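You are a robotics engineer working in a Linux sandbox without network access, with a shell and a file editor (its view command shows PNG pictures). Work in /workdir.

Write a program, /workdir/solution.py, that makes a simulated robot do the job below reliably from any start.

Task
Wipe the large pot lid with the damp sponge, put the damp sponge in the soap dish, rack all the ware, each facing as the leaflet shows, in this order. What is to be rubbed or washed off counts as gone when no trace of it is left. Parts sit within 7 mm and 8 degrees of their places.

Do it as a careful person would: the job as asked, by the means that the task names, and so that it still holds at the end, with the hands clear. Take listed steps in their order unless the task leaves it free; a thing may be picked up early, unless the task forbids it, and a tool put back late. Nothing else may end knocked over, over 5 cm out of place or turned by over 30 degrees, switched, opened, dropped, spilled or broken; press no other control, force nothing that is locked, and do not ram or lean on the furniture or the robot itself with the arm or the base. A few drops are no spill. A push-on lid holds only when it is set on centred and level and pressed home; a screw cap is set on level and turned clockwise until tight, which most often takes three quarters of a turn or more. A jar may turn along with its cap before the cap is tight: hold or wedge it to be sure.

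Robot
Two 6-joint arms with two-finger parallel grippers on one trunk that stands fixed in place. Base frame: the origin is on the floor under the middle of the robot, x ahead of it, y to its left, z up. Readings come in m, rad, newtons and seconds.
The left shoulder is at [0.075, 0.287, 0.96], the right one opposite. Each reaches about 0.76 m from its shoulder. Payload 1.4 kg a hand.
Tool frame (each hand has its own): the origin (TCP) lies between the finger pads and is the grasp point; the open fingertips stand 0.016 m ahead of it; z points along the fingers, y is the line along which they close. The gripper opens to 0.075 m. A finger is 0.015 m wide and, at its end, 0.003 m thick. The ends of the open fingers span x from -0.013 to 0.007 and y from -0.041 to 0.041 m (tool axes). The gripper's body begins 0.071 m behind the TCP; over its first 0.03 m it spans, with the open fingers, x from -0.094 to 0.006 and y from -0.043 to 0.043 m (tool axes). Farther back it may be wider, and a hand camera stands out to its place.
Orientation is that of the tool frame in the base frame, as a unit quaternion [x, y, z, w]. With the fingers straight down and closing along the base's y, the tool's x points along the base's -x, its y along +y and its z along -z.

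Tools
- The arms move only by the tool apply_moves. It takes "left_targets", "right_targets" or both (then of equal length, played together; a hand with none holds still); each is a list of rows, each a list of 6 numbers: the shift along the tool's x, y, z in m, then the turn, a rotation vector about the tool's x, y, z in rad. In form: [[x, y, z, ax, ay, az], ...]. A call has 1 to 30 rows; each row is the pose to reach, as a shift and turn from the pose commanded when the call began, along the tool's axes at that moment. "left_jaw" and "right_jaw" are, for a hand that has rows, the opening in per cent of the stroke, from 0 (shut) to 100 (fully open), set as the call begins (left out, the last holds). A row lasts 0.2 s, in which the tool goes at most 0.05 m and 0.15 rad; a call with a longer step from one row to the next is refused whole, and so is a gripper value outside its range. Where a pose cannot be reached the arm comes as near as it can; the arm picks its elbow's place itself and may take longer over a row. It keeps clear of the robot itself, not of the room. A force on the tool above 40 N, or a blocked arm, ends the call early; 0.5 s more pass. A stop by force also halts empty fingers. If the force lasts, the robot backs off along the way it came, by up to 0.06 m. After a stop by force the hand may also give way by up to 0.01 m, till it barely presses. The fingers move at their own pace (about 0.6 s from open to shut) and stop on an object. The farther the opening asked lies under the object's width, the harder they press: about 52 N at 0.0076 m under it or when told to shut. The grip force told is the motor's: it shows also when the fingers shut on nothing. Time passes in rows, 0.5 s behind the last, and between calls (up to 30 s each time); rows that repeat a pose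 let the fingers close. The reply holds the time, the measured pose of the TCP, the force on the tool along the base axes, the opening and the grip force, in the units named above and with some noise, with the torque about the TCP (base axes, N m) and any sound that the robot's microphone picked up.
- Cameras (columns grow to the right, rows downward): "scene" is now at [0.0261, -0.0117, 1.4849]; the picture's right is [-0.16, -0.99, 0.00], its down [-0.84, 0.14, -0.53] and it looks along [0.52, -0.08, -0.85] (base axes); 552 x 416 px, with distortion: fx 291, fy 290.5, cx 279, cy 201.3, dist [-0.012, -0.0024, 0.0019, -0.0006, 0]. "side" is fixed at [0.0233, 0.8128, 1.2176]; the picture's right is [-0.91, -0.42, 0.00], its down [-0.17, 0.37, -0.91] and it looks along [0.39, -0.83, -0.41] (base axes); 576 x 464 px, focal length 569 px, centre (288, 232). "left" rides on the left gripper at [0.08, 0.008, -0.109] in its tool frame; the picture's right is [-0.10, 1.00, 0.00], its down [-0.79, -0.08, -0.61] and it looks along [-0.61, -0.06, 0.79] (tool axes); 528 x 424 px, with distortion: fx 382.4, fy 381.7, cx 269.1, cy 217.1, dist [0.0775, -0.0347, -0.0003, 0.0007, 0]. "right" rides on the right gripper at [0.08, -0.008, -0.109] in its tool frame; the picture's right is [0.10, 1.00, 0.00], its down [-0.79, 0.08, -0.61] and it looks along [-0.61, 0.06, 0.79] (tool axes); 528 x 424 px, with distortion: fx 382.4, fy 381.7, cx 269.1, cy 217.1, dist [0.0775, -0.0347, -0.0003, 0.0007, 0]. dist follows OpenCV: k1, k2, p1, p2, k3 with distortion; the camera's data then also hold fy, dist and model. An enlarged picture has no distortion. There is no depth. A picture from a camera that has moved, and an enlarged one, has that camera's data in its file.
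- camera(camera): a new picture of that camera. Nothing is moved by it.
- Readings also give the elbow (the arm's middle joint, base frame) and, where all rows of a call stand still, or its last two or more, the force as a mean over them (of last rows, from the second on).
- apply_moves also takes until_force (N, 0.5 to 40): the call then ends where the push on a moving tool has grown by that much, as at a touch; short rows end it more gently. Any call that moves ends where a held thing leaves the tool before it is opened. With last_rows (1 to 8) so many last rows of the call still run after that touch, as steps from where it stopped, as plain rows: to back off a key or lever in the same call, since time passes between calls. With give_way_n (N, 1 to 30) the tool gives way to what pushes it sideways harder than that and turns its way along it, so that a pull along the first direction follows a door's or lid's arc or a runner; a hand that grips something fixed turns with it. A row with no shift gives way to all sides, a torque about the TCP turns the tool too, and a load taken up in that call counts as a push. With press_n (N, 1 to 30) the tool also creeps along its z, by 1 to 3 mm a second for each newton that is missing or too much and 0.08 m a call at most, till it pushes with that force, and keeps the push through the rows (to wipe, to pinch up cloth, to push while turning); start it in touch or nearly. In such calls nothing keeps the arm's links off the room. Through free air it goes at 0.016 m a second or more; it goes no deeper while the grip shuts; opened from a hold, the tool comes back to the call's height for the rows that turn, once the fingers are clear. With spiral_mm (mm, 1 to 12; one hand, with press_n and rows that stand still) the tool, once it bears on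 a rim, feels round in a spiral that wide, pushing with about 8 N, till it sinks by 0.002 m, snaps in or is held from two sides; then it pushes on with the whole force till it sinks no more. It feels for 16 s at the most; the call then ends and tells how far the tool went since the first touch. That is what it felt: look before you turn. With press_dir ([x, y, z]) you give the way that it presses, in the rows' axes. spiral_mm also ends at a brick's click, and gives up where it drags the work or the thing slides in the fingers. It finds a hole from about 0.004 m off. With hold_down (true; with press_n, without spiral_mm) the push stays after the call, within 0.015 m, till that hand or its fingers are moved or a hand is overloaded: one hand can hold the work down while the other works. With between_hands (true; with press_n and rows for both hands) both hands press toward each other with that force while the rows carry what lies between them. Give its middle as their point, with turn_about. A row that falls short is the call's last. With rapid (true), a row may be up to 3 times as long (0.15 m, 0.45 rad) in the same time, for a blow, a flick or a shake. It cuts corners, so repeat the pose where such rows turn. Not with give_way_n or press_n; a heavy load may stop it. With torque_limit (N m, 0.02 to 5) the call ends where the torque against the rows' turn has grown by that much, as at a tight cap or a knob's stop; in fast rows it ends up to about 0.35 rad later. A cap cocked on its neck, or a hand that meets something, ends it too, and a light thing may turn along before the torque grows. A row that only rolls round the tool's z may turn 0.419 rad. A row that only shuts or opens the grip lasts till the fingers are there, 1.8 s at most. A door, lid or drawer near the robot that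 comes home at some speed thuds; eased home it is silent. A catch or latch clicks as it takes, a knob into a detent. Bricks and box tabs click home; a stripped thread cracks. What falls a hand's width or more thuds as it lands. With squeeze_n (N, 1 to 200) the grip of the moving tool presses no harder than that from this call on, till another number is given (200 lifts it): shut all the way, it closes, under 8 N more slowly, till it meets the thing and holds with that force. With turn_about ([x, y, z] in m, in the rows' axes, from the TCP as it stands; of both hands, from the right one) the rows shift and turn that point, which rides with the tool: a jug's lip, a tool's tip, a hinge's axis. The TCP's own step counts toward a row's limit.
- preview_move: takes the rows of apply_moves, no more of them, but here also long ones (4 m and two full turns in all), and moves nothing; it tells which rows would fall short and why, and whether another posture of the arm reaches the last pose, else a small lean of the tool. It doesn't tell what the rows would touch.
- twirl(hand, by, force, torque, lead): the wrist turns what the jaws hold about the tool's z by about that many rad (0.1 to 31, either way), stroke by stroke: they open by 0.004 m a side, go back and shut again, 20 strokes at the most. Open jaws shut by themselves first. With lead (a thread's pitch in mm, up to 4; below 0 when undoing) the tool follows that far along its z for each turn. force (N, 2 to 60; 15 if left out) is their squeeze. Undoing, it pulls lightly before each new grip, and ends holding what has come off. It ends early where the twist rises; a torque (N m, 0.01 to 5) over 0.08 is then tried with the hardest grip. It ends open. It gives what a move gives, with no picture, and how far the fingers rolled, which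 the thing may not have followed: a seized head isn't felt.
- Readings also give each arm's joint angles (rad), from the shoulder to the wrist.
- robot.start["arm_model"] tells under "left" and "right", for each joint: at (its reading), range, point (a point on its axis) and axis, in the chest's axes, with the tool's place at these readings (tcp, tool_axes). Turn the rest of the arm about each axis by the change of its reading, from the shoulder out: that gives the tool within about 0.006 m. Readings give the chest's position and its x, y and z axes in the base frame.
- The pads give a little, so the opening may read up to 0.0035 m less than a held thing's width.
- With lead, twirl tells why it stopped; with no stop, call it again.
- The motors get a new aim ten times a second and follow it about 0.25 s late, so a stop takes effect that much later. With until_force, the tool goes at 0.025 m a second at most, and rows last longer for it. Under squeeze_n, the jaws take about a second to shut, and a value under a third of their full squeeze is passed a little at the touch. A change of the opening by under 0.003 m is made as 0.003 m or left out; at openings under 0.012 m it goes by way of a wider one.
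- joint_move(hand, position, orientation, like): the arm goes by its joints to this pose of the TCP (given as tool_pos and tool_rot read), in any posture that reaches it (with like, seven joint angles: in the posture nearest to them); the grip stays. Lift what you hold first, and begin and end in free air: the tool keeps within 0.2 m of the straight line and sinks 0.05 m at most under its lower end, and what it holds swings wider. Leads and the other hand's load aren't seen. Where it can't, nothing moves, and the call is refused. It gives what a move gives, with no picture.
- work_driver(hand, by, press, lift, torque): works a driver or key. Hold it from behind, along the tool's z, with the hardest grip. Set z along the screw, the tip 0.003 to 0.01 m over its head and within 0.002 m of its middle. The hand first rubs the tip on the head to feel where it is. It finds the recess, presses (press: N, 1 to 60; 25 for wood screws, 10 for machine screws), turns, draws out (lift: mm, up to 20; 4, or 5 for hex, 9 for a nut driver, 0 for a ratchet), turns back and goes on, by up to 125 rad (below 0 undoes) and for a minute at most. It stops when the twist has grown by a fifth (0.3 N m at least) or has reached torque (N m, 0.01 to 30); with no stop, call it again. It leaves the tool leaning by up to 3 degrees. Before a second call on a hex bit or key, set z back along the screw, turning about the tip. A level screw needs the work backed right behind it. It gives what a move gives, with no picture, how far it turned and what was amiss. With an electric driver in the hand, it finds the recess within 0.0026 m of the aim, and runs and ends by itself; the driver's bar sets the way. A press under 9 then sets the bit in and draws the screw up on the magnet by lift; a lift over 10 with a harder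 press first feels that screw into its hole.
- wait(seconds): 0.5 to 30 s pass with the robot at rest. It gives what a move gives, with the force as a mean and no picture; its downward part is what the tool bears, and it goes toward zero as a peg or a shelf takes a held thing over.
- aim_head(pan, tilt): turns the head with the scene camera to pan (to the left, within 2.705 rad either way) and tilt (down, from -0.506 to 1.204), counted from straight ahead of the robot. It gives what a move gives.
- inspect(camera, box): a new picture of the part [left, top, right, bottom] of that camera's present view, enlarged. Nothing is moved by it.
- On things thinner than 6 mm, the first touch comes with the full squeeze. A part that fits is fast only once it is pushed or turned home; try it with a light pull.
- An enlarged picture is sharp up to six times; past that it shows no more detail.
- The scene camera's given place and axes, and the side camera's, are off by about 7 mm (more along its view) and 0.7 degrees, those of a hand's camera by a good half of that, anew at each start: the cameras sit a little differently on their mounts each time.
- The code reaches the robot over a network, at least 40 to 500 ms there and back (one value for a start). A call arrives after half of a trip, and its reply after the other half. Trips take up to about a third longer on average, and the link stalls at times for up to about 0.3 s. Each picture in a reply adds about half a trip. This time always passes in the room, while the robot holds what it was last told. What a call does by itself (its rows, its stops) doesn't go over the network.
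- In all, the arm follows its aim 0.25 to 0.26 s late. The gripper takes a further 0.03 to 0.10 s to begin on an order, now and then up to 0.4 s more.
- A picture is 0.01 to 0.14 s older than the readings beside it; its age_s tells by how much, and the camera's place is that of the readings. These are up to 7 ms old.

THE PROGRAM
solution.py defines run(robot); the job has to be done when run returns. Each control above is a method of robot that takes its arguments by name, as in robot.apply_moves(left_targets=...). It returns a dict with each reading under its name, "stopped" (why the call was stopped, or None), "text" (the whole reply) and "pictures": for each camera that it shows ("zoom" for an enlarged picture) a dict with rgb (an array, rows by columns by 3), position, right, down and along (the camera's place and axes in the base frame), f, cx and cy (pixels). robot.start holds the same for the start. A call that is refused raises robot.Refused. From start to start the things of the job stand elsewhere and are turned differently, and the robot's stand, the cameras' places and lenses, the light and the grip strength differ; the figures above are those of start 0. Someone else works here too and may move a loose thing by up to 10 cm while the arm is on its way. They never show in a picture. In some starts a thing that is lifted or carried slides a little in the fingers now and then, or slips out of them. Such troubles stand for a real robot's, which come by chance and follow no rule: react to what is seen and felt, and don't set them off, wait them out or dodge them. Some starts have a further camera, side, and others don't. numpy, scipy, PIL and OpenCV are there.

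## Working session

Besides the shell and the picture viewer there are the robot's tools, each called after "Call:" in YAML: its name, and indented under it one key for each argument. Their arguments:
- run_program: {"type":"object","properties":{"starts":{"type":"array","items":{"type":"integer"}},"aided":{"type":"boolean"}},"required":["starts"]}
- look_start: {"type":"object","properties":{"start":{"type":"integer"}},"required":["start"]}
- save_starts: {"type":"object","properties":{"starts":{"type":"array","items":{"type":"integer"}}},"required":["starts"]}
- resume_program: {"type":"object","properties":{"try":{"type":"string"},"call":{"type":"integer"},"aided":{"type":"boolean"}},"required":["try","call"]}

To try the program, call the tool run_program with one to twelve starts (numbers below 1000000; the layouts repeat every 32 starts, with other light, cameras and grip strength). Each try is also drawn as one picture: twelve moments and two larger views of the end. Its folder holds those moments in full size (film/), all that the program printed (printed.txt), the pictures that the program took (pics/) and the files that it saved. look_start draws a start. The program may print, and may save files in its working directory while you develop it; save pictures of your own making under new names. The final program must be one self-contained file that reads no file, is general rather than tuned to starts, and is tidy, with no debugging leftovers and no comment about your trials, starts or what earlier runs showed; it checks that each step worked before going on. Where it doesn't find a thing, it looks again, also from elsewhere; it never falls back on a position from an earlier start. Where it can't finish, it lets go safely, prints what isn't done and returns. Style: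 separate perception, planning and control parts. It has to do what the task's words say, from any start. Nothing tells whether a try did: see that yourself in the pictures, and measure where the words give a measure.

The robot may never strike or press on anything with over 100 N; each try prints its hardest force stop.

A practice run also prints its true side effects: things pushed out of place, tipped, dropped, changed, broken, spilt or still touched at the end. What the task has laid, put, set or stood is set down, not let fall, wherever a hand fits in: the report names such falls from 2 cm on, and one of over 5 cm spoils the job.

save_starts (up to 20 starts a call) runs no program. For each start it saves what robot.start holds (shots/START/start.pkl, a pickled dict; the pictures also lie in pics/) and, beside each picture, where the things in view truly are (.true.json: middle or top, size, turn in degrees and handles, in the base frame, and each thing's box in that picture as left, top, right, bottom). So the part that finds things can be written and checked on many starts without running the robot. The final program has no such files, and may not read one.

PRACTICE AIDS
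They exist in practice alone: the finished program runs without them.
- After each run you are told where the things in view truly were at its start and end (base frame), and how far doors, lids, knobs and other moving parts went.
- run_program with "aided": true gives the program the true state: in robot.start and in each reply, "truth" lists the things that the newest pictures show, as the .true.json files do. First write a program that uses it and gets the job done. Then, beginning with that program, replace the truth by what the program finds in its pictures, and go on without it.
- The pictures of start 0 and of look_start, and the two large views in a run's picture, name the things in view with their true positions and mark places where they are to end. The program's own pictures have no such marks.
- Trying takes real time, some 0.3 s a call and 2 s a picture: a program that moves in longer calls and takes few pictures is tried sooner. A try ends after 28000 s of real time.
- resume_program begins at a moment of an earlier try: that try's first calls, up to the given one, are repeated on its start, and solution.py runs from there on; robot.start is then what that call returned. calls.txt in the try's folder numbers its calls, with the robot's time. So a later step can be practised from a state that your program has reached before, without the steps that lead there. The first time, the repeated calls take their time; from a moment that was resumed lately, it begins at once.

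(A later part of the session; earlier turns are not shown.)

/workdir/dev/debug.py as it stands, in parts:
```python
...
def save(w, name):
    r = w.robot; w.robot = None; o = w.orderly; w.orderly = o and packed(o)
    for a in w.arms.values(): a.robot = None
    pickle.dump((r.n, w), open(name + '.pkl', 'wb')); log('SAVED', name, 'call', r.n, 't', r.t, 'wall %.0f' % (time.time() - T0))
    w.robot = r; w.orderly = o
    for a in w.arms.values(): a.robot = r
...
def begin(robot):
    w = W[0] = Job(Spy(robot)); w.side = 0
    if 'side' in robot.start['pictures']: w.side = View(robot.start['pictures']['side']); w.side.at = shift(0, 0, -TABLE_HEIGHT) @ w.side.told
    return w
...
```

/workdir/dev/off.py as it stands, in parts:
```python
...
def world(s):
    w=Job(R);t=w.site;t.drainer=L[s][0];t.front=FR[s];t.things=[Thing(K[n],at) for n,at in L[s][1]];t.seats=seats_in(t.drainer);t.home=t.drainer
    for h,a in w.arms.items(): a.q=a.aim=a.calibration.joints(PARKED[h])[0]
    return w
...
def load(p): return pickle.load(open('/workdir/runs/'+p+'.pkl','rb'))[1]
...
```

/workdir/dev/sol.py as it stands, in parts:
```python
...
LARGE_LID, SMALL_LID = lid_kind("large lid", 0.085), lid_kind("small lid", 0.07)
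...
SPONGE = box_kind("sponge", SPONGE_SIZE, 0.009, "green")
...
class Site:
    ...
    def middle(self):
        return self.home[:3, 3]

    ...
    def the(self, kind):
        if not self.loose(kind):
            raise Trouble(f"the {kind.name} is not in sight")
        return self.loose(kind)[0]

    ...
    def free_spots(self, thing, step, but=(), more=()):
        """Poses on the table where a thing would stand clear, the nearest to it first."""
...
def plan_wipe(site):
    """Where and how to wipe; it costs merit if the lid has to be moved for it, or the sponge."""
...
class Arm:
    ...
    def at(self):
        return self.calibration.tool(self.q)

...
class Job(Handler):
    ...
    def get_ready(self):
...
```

View /workdir/runs/060_start187/pics/004_scene.png

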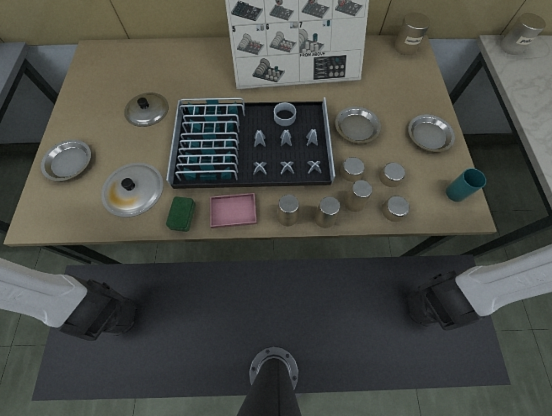

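```bash
cd /workdir && cat dev/full.py; cat dev/debug.py | head -120; cat build.sh; cd dev && export OMP_NUM_THREADS=1 && python3 dry.py wipe 27
```

```text
def run(robot):
    w = begin(robot); guarded(w, w.do)


import pickle, os, sys, time, traceback, types
np.set_printoptions(precision=1, suppress=True, linewidth=200)
LOG = open('log.txt', 'a'); W = [None]; T0 = time.time(); NPIC = [0]; VERBOSE = [False]
def log(*a):
    print(' '.join(str(x) for x in a)[:400], file=LOG, flush=True)
class Spy:
    def __init__(s, robot, n=0):
        s.r, s.n, s.start, s.Refused, s.t = robot, n, robot.start, robot.Refused, 0
    def __getattr__(s, k):
        if k.startswith('__'): raise AttributeError(k)
        f = getattr(s.r, k)
        def g(**kw):
            s.n += 1
            try: r = f(**kw)
            except s.Refused as e: log('  call', s.n, k, 'REFUSED', e); raise
            s.last = r; s.t = r.get('t', s.t)
            extra = [l[-130:] for l in r['text'].split('\n') if not l.startswith(('t:', 'left_', 'right_', 'chest', 'head', 'left joints allow', 'right joints allow', 'stops so far', 'stopped in row'))]
            if k not in ('camera', 'inspect') and (r.get('stopped') or extra): log('  call', s.n, k, 't', s.t, (r.get('stopped') or '')[:75], extra)
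            return r
        return g
def save(w, name):
    r = w.robot; w.robot = None; o = w.orderly; w.orderly = o and packed(o)
    for a in w.arms.values(): a.robot = None
    pickle.dump((r.n, w), open(name + '.pkl', 'wb')); log('SAVED', name, 'call', r.n, 't', r.t, 'wall %.0f' % (time.time() - T0))
    w.robot = r; w.orderly = o
    for a in w.arms.values(): a.robot = r
def resume(robot, path):
    n, w = pickle.load(open('/workdir/runs/' + path + '.pkl', 'rb'))
    w.robot = Spy(robot, n); W[0] = w; w.orderly = getattr(w, 'orderly', None) and unpacked(w.orderly)
    for a in w.arms.values(): a.robot = w.robot
    return w
_m = types.ModuleType('solx'); sys.modules['solx'] = _m
for _k, _v in list(globals().items()):
    if isinstance(_v, type) and _v.__module__ == __name__: _v.__module__ = 'solx'; setattr(_m, _k, _v)
def _kind(name): return next(k for k in KINDS if k.name == name)
_kind.__module__ = 'solx'; _m._kind = _kind
Kind.__reduce__ = lambda s: (_kind, (s.name,))
Kind.__repr__ = lambda s: s.name
def picture(im, name):
    NPIC[0] += 1; cv2.imwrite('d%03d_%s.jpg' % (NPIC[0], name.replace(' ', '')), im, [1, 92]); return 'd%03d' % NPIC[0]
def drawn(view, models, colours=None):
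    im = view.rgb[:, :, ::-1].copy()
    for k, (edges, at) in enumerate(models):
        at = inverse(at) @ view.at; _, p, n = edges(view, at)
        for u in view.project(p[::2], at)[0]: cv2.circle(im, (int(u[0] * 16), int(u[1] * 16)), 10, colours[k] if colours else (0, 0, 255), -1, cv2.LINE_AA, 4)
    return im
def draw(view, things, name): return picture(drawn(view, [(thing_edges(t.kind), t.at) for t in things]), name)
def packed(v): return dict(jpg=cv2.imencode('.jpg', v.rgb, [1, 95])[1], hidden=cv2.imencode('.png', v.hidden)[1], focal=v.focal, centre=v.centre, at=v.at)
def unpacked(d):
    v = View.__new__(View); v.rgb = cv2.imdecode(d['jpg'], 1); v.hidden = cv2.imdecode(d['hidden'], 0); v.focal, v.centre, v.at = d['focal'], d['centre'], d['at']
    v.height, v.width = v.hidden.shape; v.told = v.at; v.smooth = cv2.GaussianBlur(v.rgb.astype(np.float32), (0, 0), 0.7); return v
def snap(w, p, name, size=0.13, cams=('side', 'scene')):
    ims = []
    for c in cams:
        if c == 'side' and not getattr(w, 'side', 0): continue
        if c in HANDS: ims.append(w.robot.camera(camera=c)['pictures'][c]['rgb']); continue
        v = w.scene if c == 'scene' else w.side
        u, z = v.project(np.array(p)); h = size * v.focal[0] / z
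        b = [max(0, u[0] - h), max(0, u[1] - .8 * h), min(v.width, u[0] + h), min(v.height, u[1] + .8 * h)]
        ims.append(w.robot.inspect(camera=c, box=[int(x) for x in b])['pictures']['zoom']['rgb'])
    picture(np.hstack([cv2.resize(i[:, :, ::-1], (500, 400), interpolation=cv2.INTER_AREA) for i in ims]), name)
def lean_of(g): return round(float(np.degrees(angle_between(g[:3, 2], -Z))))
def TRACE(what, *a):
    w = W[0]; now = 't %.0f c%d w%.0f p%.0f' % (w.robot.t, w.robot.n, time.time() - T0, time.process_time())
    if what == 'fit':
        vs, edges, guess, at, score = a; kind = next(c.cell_contents for c in edges.__closure__ if isinstance(c.cell_contents, Kind)); why = sys._getframe(2).f_code.co_name[-4:]
        ims = [drawn(v, [(edges, guess), (edges, at)], [(255, 128, 0), (0, 0, 255)]) for v in vs]
        if why == 'ated': u = np.clip(vs[0].project(guess[:3, 3])[0].astype(int) - 150, 0, None); ims = [ims[0][u[1]:u[1] + 300, u[0]:u[0] + 300]]
        name = picture(np.hstack([i[:416] for i in ims]), why + kind.name)
        if why != 'ated': pickle.dump(dict(views=[packed(v) for v in vs], kind=kind.name, guess=guess, at=at, score=score), open('%s_%s%s.pkl' % (name, why, kind.name.replace(' ', '')), 'wb'))
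        log('   fit', why, kind.name, '%.2f' % score, gap(at, guess) * 1000, name)
    elif what == 'survey':
        v, seated = a; things = w.site.things
        log('survey', 'seated' if seated else 'NOT SEATED', len(things), 'MISSING' * (len(things) < 14), draw(v, things, 'survey'), 'drainer', (w.site.drainer[:2, 3] - w.site.middle[:2]) * 1000, '%.1f' % np.degrees(heading(w.site.drainer)), now)
        pickle.dump(dict(view=packed(v), drainer=w.site.drainer, things=[(t.kind.name, t.at, bool(t.seat)) for t in things]), open('d%03d_survey.pkl' % NPIC[0], 'wb'))
        old = getattr(w, 'was', [])
        for t in things:
            if not t.seat and not any(k is t.kind and norm(p - t.at[:3, 3]) < 0.006 for k, p in old): log('   at', t.kind.name, t.at[:3, 3] * 1000, round(np.degrees(heading(t.at))))
        w.was = [(t.kind, t.at[:3, 3].copy()) for t in things]
    elif what == 'clean': log('  clean?', len(a[1]), np.percentile(a[1], (20, 50, 80)) * 100 if len(a[1]) else '', 'gloss %.3f' % a[2], picture(a[0].rgb[:, :, ::-1], 'clean'), now)
    elif what == 'move': m = a[0]; log('MOVE', m.hand, m.thing.kind.name, m.thing.at[:3, 3] * 1000, 'to', m.seat.at[:3, 3] * 1000, 'merit %.2f' % m.merit, 'lean', lean_of(m.grasp), now)
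    elif what == 'wipe': p = a[0]; log('WIPE', p.wiper, '%.2f' % p.merit, p.at[:3, 3] * 1000, round(np.degrees(heading(p.at))), 'lean', lean_of(p.hold), now); save(w, 'c%d' % w.robot.n)
    elif what == 'trouble': log('TROUBLE', a[0], now, '>'.join(f.name for f in traceback.extract_tb(a[0].__traceback__)[1:])); picture(np.hstack([cv2.resize(w.robot.camera(camera=c)['pictures'][c]['rgb'][:, :, ::-1], (530, 420)) for c in ('left', 'scene', 'right')]), 'trouble')
    elif what == 'seen': pass
    elif what == 'dragged': log('    dragged', a[0].force, gap(a[0].at, a[1]) * 1000, a[0].at[:3, 3] * 1000)
    elif what == 'drawn': log('  drawn', a[0].force, gap(a[0].at, a[0].calibration.tool(a[0].aim)) * 1000); snap(w, a[0].at[:3, 3], what, 0.07, ('side', 'scene', a[0].hand))
    elif what == 'stray':
        v, kind, changed, score, at, found = a
        if at is None: log('  STRAY none', kind.name, now); return
        log('  STRAY', kind.name, '%.2f' % score, 'plain %.2f' % edge_scores([v], thing_edges(kind), found.at)[0] if found else '', at[:3, 3] * 1000, at[:3, 2] * 100, now)
    elif what == 'pull': log('PULL', a[0], now)
    elif what == 'checkpoint': save(w, 'c%d' % w.robot.n)
    elif what == 'sighted':
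        arm, v, fit = a; log('   sighted', *(('%.2f' % fit.share, fit.count, gap(w.site.drainer @ fit.at, v.at) * 1000) if fit else ()))
    else:
        arm, t = a[:2]; log('  ' + what, t.kind.name, 'open %.1f' % (arm.opening * 1000), 'F', arm.force, 'miss', gap(arm.at, arm.calibration.tool(arm.aim)) * 1000, ['%.1f' % (1000 * x) for x in a[2:]], now)
        if what == 'in' and a[2] > 0.008 or VERBOSE[0] and t.kind in LIDS and what in ('in', 'out'): snap(w, arm.at[:3, 3], what, 0.14, ('side', 'scene', arm.hand))
def begin(robot):
    w = W[0] = Job(Spy(robot)); w.side = 0
    if 'side' in robot.start['pictures']: w.side = View(robot.start['pictures']['side']); w.side.at = shift(0, 0, -TABLE_HEIGHT) @ w.side.told
    return w
def guarded(w, f):
    try: f()
    except Exception: log('CRASH'); [log(l) for l in traceback.format_exc().split('\n')]; print(traceback.format_exc()[-600:])
    if w.site.drainer is not None: snap(w, w.site.drainer[:3, 3] + [0, 0, 0.05], 'end', 0.27)
    undone = w.left_undone(); log('END', undone, 't', w.robot.t, 'wall %.0f' % (time.time() - T0)); print('undone:', undone)
#!/bin/bash
# build.sh [experiment.py] : joins src/*.py into solution.py; with an experiment the TRACE lines stay in
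cd /workdir; cat src/*.py | grep -v '^ *TRACE(' > dev/sol.py; cp dev/sol.py solution.py
if [ -n "$1" ]; then cat src/*.py dev/debug.py "$1" > solution.py; fi
python3 -m py_compile solution.py
27 W2.0@32,33/-105/30 spon>:l2.3 Llid>:l2.6/0 spon>:l2.2 grip1.9 rest spon>:l1.7 (1s) 1s
```

```bash
cd /workdir && cat > dev/ready.py <<'EOF'
def run(robot):
    w = begin(robot); w.get_ready(); save(w, 'ready')
EOF
./build.sh dev/ready.py
```

```text
(no output)
```

Call:
run_program:
  starts: [187]

```text
start 187: the program ran to its end; ended at 144 s after 58 calls; force stops 0; side effects: none; picture: runs/061_start187/film.png
truly, at the start (base frame, m): 
truly, at the end (base frame, m):
```

```bash
cd /workdir && ./build.sh && cat runs/061_start187/log.txt | cut -c1-200 | head -40
```

```text
survey seated 14  d001 drainer [-0. -0.] -0.1 t 7 c22 w24 p4
   at cutlery cup [ 366.8 -507.8   -0. ] 0
   at sponge [319.9 246.5   0. ] -8
   at soap dish [327.  110.9   0. ] -85
   at bowl [ 319.3 -323.4   -0. ] 3
   at bowl [ 423.3 -334.2   -0. ] 0
   at large lid [406.5 396.    0. ] 136
   at bowl [ 443.8 -224.    -0. ] 2
   at tumbler [ 303.2 -133.5   -0. ] 4
   at tumbler [310.8 -34.1  -0. ] 4
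   at tumbler [ 347.2 -219.1   -0. ] -3
   at plate [499.4 597.2  -0. ] 0
   at small lid [694.  402.4   0. ] -1
   at plate [ 568.5 -485.3    0. ] 0
   at plate [ 604.  -263.6    0. ] 0
   sighted 0.96 1505 [17.1  8.7  0.6 -8.4 59.4 34. ]
   sighted 0.97 1240 [ 14.    1.8  -6.7  13.1  -2.  -13.2]
   sighted 0.99 592 [-3.   3.2  1.  -4.3 -7.  -5.4]
   sighted 0.81 1086 [-2.3 -3.6  2.3 -0.3  4.6 -5.7]
   sighted 0.98 879 [  0.2   1.4   2.1 -11.    2.5  -6. ]
   sighted 0.83 1051 [-10.5  -0.7  -2.4   8.2  14.4  -2.5]
   sighted 0.87 861 [-5.6  2.  -1.  -4.3 13.3  3.4]
   sighted 0.97 1127 [ -1.2   1.5   7.2 -22.5  42.5  22.7]
   sighted 0.99 753 [  9.4  11.7  -8.3 -25.2  -3.4   4.9]
   sighted 0.96 1085 [ 2.6  0.9 -0.6 -0.3 -2.5  8.3]
   sighted 0.89 814 [ 2.6 -1.4 -0.9  0.3  7.1  8.8]
   sighted 0.94 1400 [ 2.7  0.5 -0.9  5.  -4.4 -3.5]
   sighted 0.96 819 [ 1.4 -2.3  1.   2.8 -3.7 -2.2]
   sighted 0.90 1159 [ 0.3 -1.3 -2.2 -3.   2.5  0.7]
SAVED ready call 58 t 143.7 wall 132
```

```bash
cd /workdir/dev && export OMP_NUM_THREADS=1 && cat > t1.py <<'EOF'
from off import *
w=load('061_start187/ready');s=w.site;w0=world(27);s0=w0.site
print(s.front,s0.front,s.drainer[:3,3],s0.drainer[:3,3])
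for site in (s,s0):
    lid,sp=site.the(LARGE_LID),site.the(SPONGE)
    print([(t.kind.name,(1000*t.at[:2,3]).round()) for t in site.things if t.at[1,3]>0])
    sp_=site.free_spots(lid,0.02,(sp,));print(len(sp_),(1000*sp_[np.argsort(sp_[:,1,3])[:10],:2,3]).round().tolist())
    try: p=plan_wipe(site);print(p.merit,p.at[:3,3],p.wiper)
    except Trouble as e: print(e)
for k in range(32):
    site=world(k).site;p=plan_wipe(site);print(k,'%.2f'%p.merit,p.wiper[0],(100*p.at[:2,3]).round(),(100*site.the(LARGE_LID).at[:2,3]).round(),'front %.2f'%site.front,'drainer',(100*site.middle[:2]).round())
EOF
python3 t1.py; cat ../src/50_planning.py
```

```text
0.2619431418922292 0.2631464867654797 [0.54 0.06 0.  ] [0.55 0.06 0.  ]
[('sponge', array([320., 246.])), ('soap dish', array([327., 111.])), ('large lid', array([406., 396.])), ('plate', array([499., 597.])), ('small lid', array([694., 402.]))]
50 [[326.0, 340.0], [326.0, 360.0], [346.0, 360.0], [386.0, 380.0], [346.0, 380.0], [326.0, 380.0], [526.0, 380.0], [366.0, 380.0], [446.0, 400.0], [346.0, 400.0]]
1.737448708531896 [0.35 0.36 0.  ] right
[('soap dish', array([331., 107.])), ('sponge', array([321., 242.])), ('plate', array([498., 596.])), ('large lid', array([406., 392.])), ('small lid', array([694., 402.]))]
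55 [[327.0, 337.0], [347.0, 357.0], [327.0, 357.0], [407.0, 377.0], [447.0, 377.0], [327.0, 377.0], [427.0, 377.0], [387.0, 377.0], [347.0, 377.0], [487.0, 377.0]]
1.9954696900272975 [0.33 0.34 0.  ] right
0 2.70 r [38. 21.] [43. 21.] front 0.29 drainer [ 61. -13.]
1 2.02 r [42. 27.] [50. 34.] front 0.35 drainer [65.  1.]
2 2.62 r [37. 32.] [40. 33.] front 0.30 drainer [62. -0.]
3 1.95 r [37. 33.] [42. 42.] front 0.31 drainer [61.  5.]
4 3.00 r [39. 19.] [39. 19.] front 0.26 drainer [ 58. -16.]
5 2.70 r [38. 25.] [48. 29.] front 0.32 drainer [63. -5.]
6 2.02 r [39. 29.] [43. 41.] front 0.31 drainer [66.  5.]
7 2.62 r [39. 29.] [42. 37.] front 0.30 drainer [59. -1.]
8 2.92 r [37. 31.] [37. 31.] front 0.24 drainer [57. -5.]
9 2.64 r [33. 27.] [39. 31.] front 0.27 drainer [57. -7.]
10 2.70 r [37. 22.] [44. 26.] front 0.30 drainer [ 60. -10.]
11 2.62 r [37. 31.] [42. 36.] front 0.31 drainer [63. -1.]
12 2.62 r [39. 29.] [46. 33.] front 0.31 drainer [69. -1.]
13 2.62 r [36. 31.] [40. 33.] front 0.27 drainer [58. -5.]
14 2.70 r [36. 26.] [46. 27.] front 0.30 drainer [ 63. -10.]
15 2.10 r [37. 24.] [41. 38.] front 0.30 drainer [61.  0.]
16 2.62 r [42. 27.] [46. 27.] front 0.35 drainer [ 69. -11.]
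17 2.62 r [41. 28.] [43. 29.] front 0.31 drainer [62. -4.]
18 2.32 r [37. 32.] [42. 35.] front 0.31 drainer [66. -2.]
19 2.63 r [33. 27.] [42. 31.] front 0.27 drainer [56. -7.]
20 2.55 r [33. 34.] [39. 42.] front 0.25 drainer [59.  4.]
21 2.08 r [40. 20.] [45. 38.] front 0.34 drainer [70.  2.]
22 2.10 r [31. 31.] [40. 40.] front 0.25 drainer [61. -5.]
23 2.62 r [39. 29.] [40. 44.] front 0.31 drainer [65.  1.]
24 2.02 r [39. 29.] [45. 34.] front 0.31 drainer [61. -1.]
25 2.44 r [38. 32.] [43. 32.] front 0.32 drainer [61. -4.]
26 2.70 r [36. 26.] [41. 29.] front 0.28 drainer [62. -6.]
27 2.00 r [33. 34.] [41. 39.] front 0.26 drainer [55.  6.]
28 2.92 r [38. 20.] [38. 20.] front 0.26 drainer [ 56. -16.]
29 2.30 r [42. 29.] [49. 31.] front 0.35 drainer [65. -5.]
30 2.62 r [38. 31.] [43. 35.] front 0.31 drainer [63. -5.]
31 2.70 r [37. 25.] [44. 25.] front 0.31 drainer [64. -9.]
# ======================================================================================
# Planning: clearance, reach and routes
# ======================================================================================

LINK_RADIUS, FAR = 0.036, 0.046
TRUNK = ([block((-0.4, 0.158), (-0.46, 0.46), (0.0, 0.863)), drum(0.05, 0.8, 1.6)]
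         + [drum(0.055, 0.8, 1.0, arm_root(hand)[:2]) for hand in HANDS])  # deck, mast and the arms' feet, in the base frame


def clearance(points, solids, far=FAR):
    """The least distance of each set of points (..., n, 3) from the solids, up to `far`."""
    sets = points.reshape((-1,) + points.shape[-2:])
    columns, least = np.ascontiguousarray(sets.swapaxes(1, 2)), np.full(len(sets), far)
    low, high = np.reshape([solid.bounds for solid in solids], (-1, 2, 1, 3)).swapaxes(0, 1)
    apart = norm(np.maximum(np.maximum(low - columns.max(2), columns.min(2) - high), 0.0))
    for k in np.flatnonzero((apart < far).any(1)):
        near = apart[k] < least
        least[near] = np.minimum(least[near], solids[k].distance(sets[near].reshape(-1, 3)).reshape(-1, sets.shape[1]).min(1))
    return least.reshape(points.shape[:-2])


def off_segment(points, a, b):
    """The least distance of each set of points from its segment."""
    points, along = points - a[..., None, :], (b - a)[..., None, :]
    share = np.clip(points @ along.swapaxes(-1, -2) / norm(along)[..., None] ** 2, 0.0, 1.0)
    return norm(points - share * along).min(-1)


def link(a, b):
    axis = np.cross(Z, b - a)
    return Solid(pose(matrix(axis / max(norm(axis), 1e-9) * angle_between(Z, b - a)), (a + b) / 2),
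                 (LINK_RADIUS, norm(b - a) / 2 + LINK_RADIUS))


def arm_solids(calibration, q, opening):
    shoulder, elbow, wrist, tool = arm_frames(calibration.hand, calibration.true_joints(q))
    solids = [link(shoulder, elbow), link(elbow, wrist[:3, 3]), link(wrist[:3, 3], tool[:3, 3] - tool[:3, :3] @ WRIST_TO_TOOL)]
    hand = [block((-0.096, 0.006), (-0.043, 0.043), (-0.09, -0.058)), block((-0.096, -0.013), (-0.032, 0.032), (-0.2, -0.09)),
            block((-0.013, 0.105), (-0.022, 0.022), (-0.14, -0.104))]
    for (front, _, _), (back, x, thickness) in zip(FINGER_SECTIONS[::2], FINGER_SECTIONS[2::2]):
        hand.append(block((x, 0.007), (-opening / 2 - thickness, opening / 2 + thickness), (back, front)))
    return [s.moved(calibration.foot()) for s in solids + [s.moved(tool) for s in hand]]


class Planner:
    """Reach, clearance and routes for one arm among given solids; mishaps are tool poses at which something failed."""

    def __init__(self, calibration, solids, mishaps=()):
        self.calibration, self.solids, self.mishaps = calibration, solids, mishaps
        self.random = np.random.default_rng(0)

    def ease(self, T):
        """How far tool poses lie within the arm's limits (rad; below zero is out of reach)."""
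        q, spare = self.calibration.joints(T)
        bend = np.sign(spare) * np.sqrt(15.0 * np.abs(spare)) - 0.2
        wrist = np.pi / 2 - 0.12 - np.abs(q[..., 4] - np.pi / 2)
        return np.minimum(np.minimum(q - LIMITS[:, 0], LIMITS[:, 1] - q).min(-1) - 0.02, np.minimum(bend, wrist))

    def room_at(self, q, body, far=FAR):
        """The clearance of the arm and of `body` (points in the tool frame) at joint readings.

        The robot shuns its own trunk by what it reads, so the pose as read has to be clear of that too.
        """
        shoulder, elbow, wrist, tool = arm_frames(self.calibration.hand, self.calibration.true_joints(q))
        foot, wrist, points = self.calibration.foot(), wrist[..., :3, 3], carried(tool, body)
        knuckle = tool[..., :3, 3] - tool[..., :3, :3] @ WRIST_TO_TOOL
        spine = np.stack([wrist + share * (elbow - wrist) for share in (0.0, 0.15, 0.3, 0.5)]
                         + [knuckle, (wrist + knuckle) / 2], -2)
        front = points[..., body[:, 2] > -0.15, :]
        own = np.minimum(off_segment(front, shoulder, elbow) - 0.06, off_segment(front, elbow, wrist) - 0.04)
        return np.minimum.reduce([clearance(carried(foot, points), self.solids, far), np.where(own < 0, own, far),
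                                  clearance(carried(foot, spine), self.solids, far + LINK_RADIUS) - LINK_RADIUS,
                                  clearance(carried(forward(self.calibration.hand, q), body), TRUNK, far)])

    def room(self, T, body, far=FAR):
        return self.room_at(self.calibration.joints(T)[0], body, far)

    def route(self, start, goal, body):
        """Corner points in joint space of a short way that keeps its distance."""
        ends = np.array([start, goal])
        margins = np.minimum(self.room_at(ends, body), 0.03)
        tools = self.calibration.tool(ends)
        lifted = [[q for q, T in zip(self.calibration.joints(raised)[0], raised) if self.ease(T) > 0] + [end]
                  for end, tool in zip(ends, tools)
                  for raised in [np.array([shift(0.0, 0.0, up) @ tool @ shift(0.0, 0.0, -back)
                                           for up in (0.03, 0.07, 0.12) for back in (0.0, 0.05)])]]
        for count, spread, tipping in ((1, 0.0, 0.0), (30, 0.02, 0.0), (40, 0.2, 0.0), (80, 0.4, 0.3), (160, 0.7, 1.0), (300, 0.9, 1.0)):
            first, last = (np.array(qs)[self.random.integers(len(qs), size=count)] if spread else end[None]
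                           for qs, end in zip(lifted, ends))
            detour = spread * self.random.normal(size=(count, 6)) * [0.5, 0.7, 0.7, tipping, tipping, tipping]
            detour[:, 3] -= detour[:, 1] + detour[:, 2]
            middle = np.clip((first + last) / 2 + detour, *EASY_LIMITS.T)
            ways = np.stack(np.broadcast_arrays(start, first, middle if spread else (first + last) / 2, last, goal), 1)
            for way in ways[np.argsort(norm(np.diff(ways, axis=1)).sum(1))]:
                qs = np.vstack([start, subdivided(self.calibration.hand, way, 0.02, 0.08)])
                moved = np.r_[0.0, np.cumsum(norm(np.diff(self.calibration.tool(qs)[:, :3, 3], axis=0)))]
                needed = np.minimum(np.minimum(margins[0] + 0.15 * moved, margins[1] + 0.15 * (moved[-1] - moved)), 0.03) - 0.004
                if all((self.room_at(qs[part], body) > needed[part]).all() for part in (np.s_[::4], np.s_[:])):
                    return way
        raise Trouble("no clear way for the arm")


def subdivided(hand, way, length, angle):
    """Joint readings along a way (its start left out) in steps of at most this length and angle."""
    out = []
    for a, b in zip(way, way[1:]):
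        probe = forward(hand, np.linspace(a, b, 9))
        steps = gap(probe[1:], probe[:-1]) * 8
        count = max(norm(steps[:, :3]).max() / length, norm(steps[:, 3:]).max() / angle, np.abs(b - a).max() / angle)
        out += list(np.linspace(a, b, int(np.ceil(count)) + 1)[1:])
    return np.array(out or [way[-1]])


def viewpoints(planner, aims, margin):
    """Tool poses, within reach and clear by the margin, from which the hand's camera looks down at one of the aims."""
    n, draw = 4000, planner.random.uniform
    tools = tool_pose(np.zeros(3), draw(-1.6, 1.6, n), draw(-0.5, 0.9, n), draw(-1.9, 1.9, n))
    cameras = tools @ planner.calibration.mount()
    sight = cameras[:, :3, 2] - 0.25 * cameras[:, :3, 1]
    tools[:, :3, 3] = planner.random.choice(aims, n) - sight * draw(0.2, 0.36, (n, 1)) - cameras[:, :3, 3]
    tools = tools[(sight[:, 2] < -0.5) & (planner.ease(tools) > 0.05)]
    return tools[planner.room(tools, hand_points(STROKE)) > margin] if len(tools) else tools


def loftiest(planner, tools):
    """The one of these tool poses that has the camera highest, with little roll of the wrist."""
    heights = (tools @ planner.calibration.mount())[:, 2, 3]
    return tools[np.argmax(heights - 0.05 * np.abs(planner.calibration.joints(tools)[0][:, 5]))]


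def looking_pose(planner, drainer, visited):
    """A tool pose with a good view of the drainer, in a posture unlike those visited."""
    aims = carried(drainer, corners(np.linspace(-0.06, 0.03, 8), np.linspace(-0.06, 0.1, 12), (0.04,)))
    tools = viewpoints(planner, aims, 0.045 if len(visited) < 2 else 0.035)
    if not len(tools):
        raise Trouble("there is no place from which to look at the drainer")
    if not visited:
        return loftiest(planner, tools)
    return tools[norm((planner.calibration.joints(tools)[0][:, None] - visited) * [3, 2, 1.5, 1, 1, 0.6]).min(1).argmax()]
```

```bash
cd /workdir && cat src/60_grasps.py; ls runs/*/c*.pkl | wc -l
```

```text
# ======================================================================================
# Planning: grasps and the ways into the seats
# ======================================================================================

LOOK_BACK, NEAR_BACK, ENTRY_BACK, LOOK_HEIGHT, LIFT = 0.11, 0.04, 0.022, 0.105, 0.06


@dataclass
class Handling:
    """How a kind of thing is taken; grasps and holds are tool poses in the thing's frame."""
    grasps: np.ndarray  # as the fingers shut
    holds: np.ndarray  # once the thing hangs in them
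    costs: np.ndarray
    jaw: float  # the opening on the way in
    widths: tuple  # the openings that tell that it is held
    release: float  # the opening that lets it go, at least
    squeeze: float
    bite: float = 0.0  # the least opening at which the first touch is deep enough


def from_above(heights, leans, best, *rest):
    """Grasps that pinch a thing's axis at these heights, the lower the better, with the hand leaning by these degrees."""
    heights, leans = (grid.ravel() for grid in np.meshgrid(heights, leans, indexing="ij"))
    grasps = tool_pose(np.outer(heights, Z), 0.0, np.radians(leans)) @ inverse(PADS)
    return Handling(grasps, grasps, np.abs(leans - best) / 90 + 150 * (heights - heights.min()), *rest)


def swivelled(hold, angle):
    """A hold after the hand has turned by this angle about the line between its pads."""
    return hold @ PADS @ spin(-Y, angle) @ inverse(PADS)


def swivel_in(kind, hold):
    """How far a thing is swivelled in the fingers for this hold: the table keeps the hand from lying along a lid."""
    return np.radians(40) * (kind in LIDS) * (hold[..., 2, 2] > -0.35)


def by_knob():
    lid = from_above(KNOB_MIDDLE, (-39, -35, -30, -25, 0, 20, 35, 45, 52, 58, 92, 98), -35, 0.06, (0.024, 0.034), 0.046, 50.0)
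    return replace(lid, grasps=swivelled(lid.holds, -swivel_in(LARGE_LID, lid.holds)))


def by_flange():
    """A plate is pinched by its flange from the side; as it is lifted it lines up with the fingers."""
    tips, rolls = shift(0.0, 0.0, -FINGER_TIP), np.tile([-np.pi / 2, np.pi / 2], 3)
    slopes = np.repeat(np.radians([27, 30, 33]), 2)
    return Handling(tool_pose((-0.0585, 0.0, 0.0117), 0.0, np.pi / 2 - slopes, rolls) @ tips,
                    tool_pose((-0.0615, 0.0, FLANGE_Z), 0.0, np.pi / 2, rolls) @ tips,
                    np.repeat([0.0, 0.35, 1.0], 2), 0.017, (0.0008, 0.009), 0.012, 50.0, 0.005)


LEANS, BY_KNOB = range(-20, 61, 10), by_knob()
HANDLING = {SPONGE: from_above((0.02, 0.03), range(-20, 41, 10), 0, STROKE, (0.015, 0.06), 0.064, 10.0),
            LARGE_LID: BY_KNOB, SMALL_LID: BY_KNOB, PLATE: by_flange(),
            TUMBLER: from_above(0.064, LEANS, 15, STROKE, (0.043, 0.06), 0.062, 15.0),
            BOWL: from_above(0.021, LEANS, 15, STROKE, (0.052, 0.067), 0.069, 15.0),
            CADDY: from_above(0.072, (*LEANS, 55, 65), 15, STROKE, (0.047, 0.06), 0.066, 40.0)}


def from_all_round(cup, near_top, near_foot):
    """Grasps for a cup that has fallen over."""
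    leans = np.array([*range(-70, 71, 10), *range(90, 271, 15)])
    grasps = tool_pose(np.outer(np.where(leans < 90, near_top, near_foot), Z), 0.0, np.radians(leans)) @ shift(0.0, 0.0, -0.004)
    return replace(HANDLING[cup], grasps=grasps, holds=grasps, costs=np.zeros(len(leans)))


RIGHTING = {TUMBLER: from_all_round(TUMBLER, 0.058, 0.03), BOWL: from_all_round(BOWL, 0.02, 0.015),
            CADDY: from_all_round(CADDY, 0.064, 0.03)}


def slant(at):
    """How far from level the fingers close on a cup that lies at this pose, as a sine."""
    return np.abs(at[..., 2, 1])


def barely_held(kind, hold):
    """Whether a cup has slid so far that the fingers have only its upper end."""
    return kind in CUPS and (hold @ PADS)[2, 3] > kind.height - 0.008


def spins_of(kind):
    """The turns about its own axis that leave a thing as it is."""
    return spin(Z, degrees(0, 355, 7.5 if kind.round else 180))


def ways_to_take(grasps):
    """For each grasp the tool poses from which to look, halfway, near, about to close in, at the thing, half lifted and lifted.

    Fingers that stand one above the other close in along the table.
    """
    back, along = grasps @ shift(0.0, 0.0, -LOOK_BACK), grasps[..., :3, 2]
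    lowest = carried(back, hand_points(0.03))[..., 2].min(-1)
    look, near = shift(0.0, 0.0, np.maximum(LOOK_HEIGHT - lowest, 0.0)) @ back, grasps @ shift(0.0, 0.0, -NEAR_BACK)
    entry = pose(None, -ENTRY_BACK * np.where(np.abs(grasps[..., 2:3, 1]) > 0.5, along * [1, 1, 0], along)) @ grasps
    return np.stack([look, (look + near) / 2, near, entry, grasps, shift(0.0, 0.0, LIFT / 2) @ grasps, shift(0.0, 0.0, LIFT) @ grasps], -3)


def ways_to_stand(seat, holds):
    """Tool poses (hovering, lined up, seated, withdrawn) that stand a held thing on a seat, and their costs."""
    seated, above = seat.at @ holds[:, None], seat.ridge - seat.at[2, 3]
    ways = [shift(0.0, 0.0, above + 0.04) @ seated, shift(0.0, 0.0, above + 0.015) @ seated, seated, seated @ shift(0.0, 0.0, -0.06)]
    return np.stack(ways, 2), 0.0


def ways_to_lay(seat, holds):
    """The same for a plate on the table: the hand slopes, so the far edge comes down first and the plate turns in the fingers."""
    tips = holds @ shift(0.0, 0.0, FINGER_TIP)
    tilts, axes = np.radians(28) + np.arcsin(tips[:, 2, 2]), np.cross(Z, tips[:, :3, 2])
    seated = seat.at @ nudged(tips, np.c_[0 * axes, axes * (tilts / norm(axes))[:, None]]) @ shift(0.0, 0.0, -FINGER_TIP)
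    touching = shift(0.0, 0.0, -carried(seated @ inverse(holds), np.vstack(PLATE.parts))[..., 2].min(-1)) @ seated
    withdrawn = pose(None, -0.03 * seated[:, :3, 2] * [1.0, 1.0, 0.2]) @ seated
    return np.stack([shift(0.0, 0.0, 0.04) @ touching, shift(0.0, 0.0, 0.015) @ touching, touching, seated, withdrawn], 1)[:, None], 0.0


def ways_to_ring(seat, holds):
    """The same for the cutlery cup: tipped toward the hand, it dips the low edge of its foot into the ring and slides home.

    Where the reach is short, it goes all the way down tipped, and rights itself.
    """
    outward = (holds[:, None, :3, 2] - holds[:, None, :3, 0]) * [1, 1, 0]
    outward, last = outward / norm(outward)[..., None], degrees(0, 12, 6)

    def tipped(angles, out, up):
        rise = np.outer(up + seat.kind.radius * np.sin(angles), Z)
        return seat.at @ pose(matrix(np.cross(outward, Z) * angles[:, None]), out * outward + rise) @ holds[:, None]

    first, above, seated = np.full(len(last), np.radians(13)), seat.ridge - seat.at[2, 3], tipped(last, 0.0, 0.0)
    ways = [tipped(first, 0.005, above + 0.04), tipped(first, 0.005, above + 0.012), tipped(first, 0.005, above - 0.008),
            tipped(first, -0.008, above - 0.011), tipped((first + last) / 2, -0.004, above - 0.02), seated, seated @ shift(0.0, 0.0, -0.06)]
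    return np.stack(ways, 2), 6 * last


def ways_to_slot(seat, holds):
    """The same for a lid or plate: its rim dips between the wires, moves up to the rear one and goes down.

    Where the reach is short, it leans; a plate then goes as deep as the slot lets it, and for the rest turns in the fingers.
    """
    flange = seat.at @ shift(0.0, 0.0, FLANGE_Z if seat.kind is PLATE else 0.0)
    rear, foot = flange[:3, 2] * (1 if seat.kind is PLATE else -1), pose(None, flange[:3, 3] - seat.kind.radius * Z)
    leans, axis, depth = degrees(3, 21 if seat.kind is PLATE else 9, 3), np.cross(rear, Z), WIRE_Z - foot[2, 3]
    play = np.minimum(leans, np.radians(6 if seat.kind is PLATE else 9))

    def leaning(angles, down=depth, across=0.0):
        return (pose(None, np.multiply.outer(depth - down, Z) + across * rear) @ foot @ spin(axis, angles) @ inverse(foot)
                @ seat.at @ holds[:, None])

    seated = nudged(leaning(play) @ PINCH, np.outer(leans - play, np.r_[0, 0, 0, axis])) @ inverse(PINCH)
    free = np.clip(0.005 / np.tan(leans), 0.017, depth - 0.008)
    ways = [leaning(leans, down, -0.006) for down in (-0.046, -0.016, 0.01)]
    ways += [leaning(leans, np.minimum(free, 0.022)), leaning(leans, free), seated, seated @ shift(0.0, 0.0, -0.05)]
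    return np.stack(ways, 2), 2 * (leans - leans[0]) + 3 * (leans - play)


def merits(planner, ways, opening):
    """How good each way is, up to 3, by reach, clearance and past failures; minus infinity where it cannot be gone."""
    ease, body, ample = planner.ease(ways).min(-1), hand_points(opening), 0.018
    room = np.where(ease > 0, ample, 0.0)
    for stretch in (ways[..., -3:, :, :], ways[..., :-3, :, :]):
        if stretch[room > 0.002].size:
            room[room > 0.002] = np.minimum(room[room > 0.002], planner.room(stretch[room > 0.002], body, ample).min(-1))
    failures = sum((norm(((ways - T) * [0.04, 0.04, 0.04, 1.0]).reshape(ways.shape[:-2] + (16,))) < 0.012).any(-1) for T in planner.mishaps)
    return np.where(room > 0.002, np.minimum(ease / 0.3, 1.0) + 2 * room / ample - 0.6 * failures, -np.inf)


def ways_to_seat(planner, seat, holds):
    """For each hold, the merit and the tool poses of the best way to bring the thing to its seat."""
    if seat.any_way_round:
        scores, ways = ways_to_seat(planner, replace(seat, any_way_round=False), spins_of(seat.kind) @ holds[0])
        return np.full(len(holds), scores.max()), [ways[scores.argmax()]] * len(holds)
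    plain = ways_to_lay if seat.kind is PLATE else ways_to_stand
    ways, costs = {WIRE_Z: ways_to_slot, RING_TOP: ways_to_ring}.get(seat.ridge, plain)(seat, holds)
    scores = merits(planner, ways, HANDLING[seat.kind].release) - costs
    return scores.max(1), ways[np.arange(len(holds)), scores.argmax(1)]


1687
```

```bash
cd /workdir && cat src/40_kinematics.py; grep -n "def table_front" -A25 src/30_things.py
```

```text
# ======================================================================================
# Kinematics and calibration
# ======================================================================================

UPPER_ARM, FOREARM, ELBOW_BEND = 0.264, np.hypot(0.245, 0.06), np.arctan2(0.06, 0.245)
SHOULDER_OUT, WRIST_LINK, WRIST_TO_TOOL = 0.02, 0.074, np.array([0.0441, 0.0, 0.1663])
JOINTS = [0, 1, 3, 4, 5, 6]  # the readings hold one more joint, which never moves
LIMITS = np.array([[-1.9, 1.9], [-1.0, 2.05], [0.035, 2.9], [-1.535, 1.535], [0.035, 3.1], [-2.059, 2.059]])
EASY_LIMITS = np.array([[-1.8, 1.8], [-0.6, 1.95], [0.5, 2.6], [-1.5, 1.495], [0.2, 2.93], [-2.0, 2.009]])
SIDE = {"left": -1.0, "right": 1.0}
TOOL_AT_ZERO = pose(np.array([[0.0, 0.0, 1.0], [0.0, 1.0, 0.0], [-1.0, 0.0, 0.0]]))


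def arm_root(hand):
    """The point of the first joint's axis at shoulder height, in the base frame."""
    return np.array([0.06, -0.3 * SIDE[hand], 0.96])


def arm_frames(hand, q):
    """Shoulder and elbow points, and the frames of the wrist link and the tool, in the base frame."""
    side = SIDE[hand]
    plane = pose(None, arm_root(hand)) @ spin(Z, side * q[..., 0]) @ shift(SHOULDER_OUT, 0.0, 0.0)
    elbow = plane @ spin(Y, q[..., 1]) @ shift(0.0, 0.0, UPPER_ARM)
    wrist = elbow @ spin(Y, q[..., 2] - np.pi / 2) @ shift(0.245, 0.0, 0.06) @ spin(Y, q[..., 3])
    tool = (wrist @ shift(WRIST_LINK, 0.0, 0.0) @ spin(Z, side * (np.pi / 2 - q[..., 4])) @ spin(X, side * q[..., 5])
            @ TOOL_AT_ZERO @ pose(None, WRIST_TO_TOOL))
    return plane[..., :3, 3], elbow[..., :3, 3], wrist, tool


def forward(hand, q):
    return arm_frames(hand, np.asarray(q, float))[3]


def backward(hand, T):
    """Joint angles (elbow up) for tool poses in the base frame, and the reach to spare (m)."""
    side, x, z = SIDE[hand], T[..., :3, 0], T[..., :3, 2]
    wrist = T[..., :3, 3] - T[..., :3, :3] @ WRIST_TO_TOOL - arm_root(hand)
    yaw = np.arctan2(wrist[..., 1], wrist[..., 0])
    c, s = np.cos(yaw), np.sin(yaw)
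    aside = np.arcsin(np.clip(z[..., 1] * c - z[..., 0] * s, -1, 1))
    pitch = np.arctan2(-z[..., 2], z[..., 0] * c + z[..., 1] * s)
    out = np.hypot(wrist[..., 0], wrist[..., 1]) - SHOULDER_OUT - WRIST_LINK * np.cos(pitch)
    up = wrist[..., 2] + WRIST_LINK * np.sin(pitch)
    span = np.hypot(out, up)
    bend = np.arccos(np.clip((span ** 2 - UPPER_ARM ** 2 - FOREARM ** 2) / (2 * UPPER_ARM * FOREARM), -1, 1))
    shoulder = np.arctan2(out, up) - np.arctan2(FOREARM * np.sin(bend), UPPER_ARM + FOREARM * np.cos(bend))
    nod = (pitch - shoulder - bend - ELBOW_BEND + 1.5 * np.pi) % (2 * np.pi) - np.pi
    unrolled = -np.stack([np.sin(pitch) * c, np.sin(pitch) * s, np.cos(pitch)], -1)
    roll = np.arctan2((np.cross(unrolled, x) * z).sum(-1), (unrolled * x).sum(-1))
    q = np.stack([side * yaw, shoulder, bend + ELBOW_BEND, nod, np.pi / 2 - side * aside, side * roll], -1)
    return q, UPPER_ARM + FOREARM - span


def gravity_loads(q):
    """Rough torques of the arm's own weight on its joints (N m)."""
    pitch = q[..., 1] + q[..., 2] + q[..., 3] - np.pi / 2
    wrist = (0.78 + 0.54 * np.sin(q[..., 4])) * np.cos(pitch)
    elbow = wrist + 17.7 * FOREARM * np.sin(q[..., 1] + q[..., 2] - ELBOW_BEND)
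    none = np.zeros_like(pitch)
    return np.stack([none, elbow + 29.4 * UPPER_ARM * np.sin(q[..., 1]), elbow, wrist,
                     0.54 * np.cos(q[..., 4]) * np.sin(pitch), none], -1)


class Calibration:
    """Where an arm truly is for given joint readings, learnt from what its camera sights.

    Unknowns: the pose of the arm's foot, joint offsets, joint sag and the camera's mount.
    """

    SPREAD = np.r_[[0.01] * 3, [0.02] * 3, [0.03] * 6, 1e-6, 0.001, 0.002, 0.006, 0.02, 1e-6, [0.005] * 3, [0.008] * 3]
    USUAL = np.r_[np.zeros(12), 0.0, 0.0005, 0.001, 0.006, 0.02, 0.0, np.zeros(6)]
    PLAY = np.diag([0.0008] * 3 + [0.003] * 3) ** 2

    def __init__(self, hand, base, mount):
        self.hand, self.base, self.nominal_mount = hand, base, mount
        self.values = self.USUAL.copy()
        self.sightings, self.mount_fit = [], None

    def foot(self, values=None):
        """The transform from the base frame to the world, as this arm stands in it."""
        values = self.values if values is None else values
        root = pose(None, arm_root(self.hand))
        return self.base @ nudged(root, values[:6]) @ inverse(root)

    def mount(self, values=None):
        return nudged(self.nominal_mount, (self.values if values is None else values)[18:])

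    def true_joints(self, q, values=None):
        values = self.values if values is None else values
        return q + values[6:12] + values[12:18] * gravity_loads(q)

    def tool(self, q, values=None):
        """The tool's pose in the world for joint readings."""
        return self.foot(values) @ forward(self.hand, self.true_joints(np.asarray(q, float), values))

    def joints(self, T):
        """Joint readings for tool poses in the world, and the reach to spare (m)."""
        true, spare = backward(self.hand, inverse(self.foot()) @ T)
        q = 2 * true - self.true_joints(true)
        return q + true - self.true_joints(q), spare

    def add(self, q, fit, drainer):
        """Learn from the camera's pose as fitted in the drainer's frame."""
        turn = np.kron(np.eye(2), drainer[:3, :3])
        covariance = turn @ np.linalg.inv(fit.information + np.eye(6)) @ turn.T + self.PLAY
        self.sightings.append((q, drainer @ fit.at, np.linalg.cholesky(np.linalg.inv(covariance)).T))
        self.solve()

    def residuals(self, values):
        """Weighted misses: six for each sighting, then those of the mount and of the usual values."""
        out = []
        if self.sightings:
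            q, seen, weights = (np.array(column) for column in zip(*self.sightings))
            out.append((weights @ gap(self.tool(q, values) @ self.mount(values), seen)[..., None]).ravel())
        if self.mount_fit:
            covariance = np.linalg.inv(self.mount_fit.information + np.eye(6)) + np.diag([0.0003] * 3 + [0.001] * 3) ** 2
            out.append(np.linalg.cholesky(np.linalg.inv(covariance)).T @ gap(self.mount(values), self.mount_fit.at))
        return np.concatenate(out + [(values - self.USUAL) / self.SPREAD])

    def solve(self):
        """Least squares in which sightings that disagree with the rest count less."""
        count = 6 * len(self.sightings)
        for round_ in range(4):
            now = self.residuals(self.values)
            slopes = np.array([self.residuals(self.values + step) - now for step in np.diag(self.SPREAD * 1e-3)]).T * 1e3
            trust = np.ones(len(now))
            if round_:
                trust[:count] = np.repeat(1 / np.maximum(norm(now[:count].reshape(-1, 6)) / 4, 1), 6)
            self.values = self.values - np.linalg.lstsq(slopes * trust[:, None], now * trust, rcond=None)[0] * self.SPREAD


276:def table_front(view, drainer):
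277-    """The x of the table's front edge, from a whole scene picture."""
278-    xs = drainer[0, 3] - np.arange(0.16, 0.48, 0.002)
279-    grid = np.stack(np.meshgrid(xs, drainer[1, 3] + np.arange(-0.5, 0.5, 0.01), [0.0], indexing="ij"), -1)[:, :, 0]
280-    red = np.percentile(view.sample(view.smooth, view.project(grid)[0])[..., 0], 70, axis=1)
281-    return xs[np.argmax(np.append(red[:-1], 0.0) < 0.7 * np.median(red[:50]))] + 0.01
282-
283-
```

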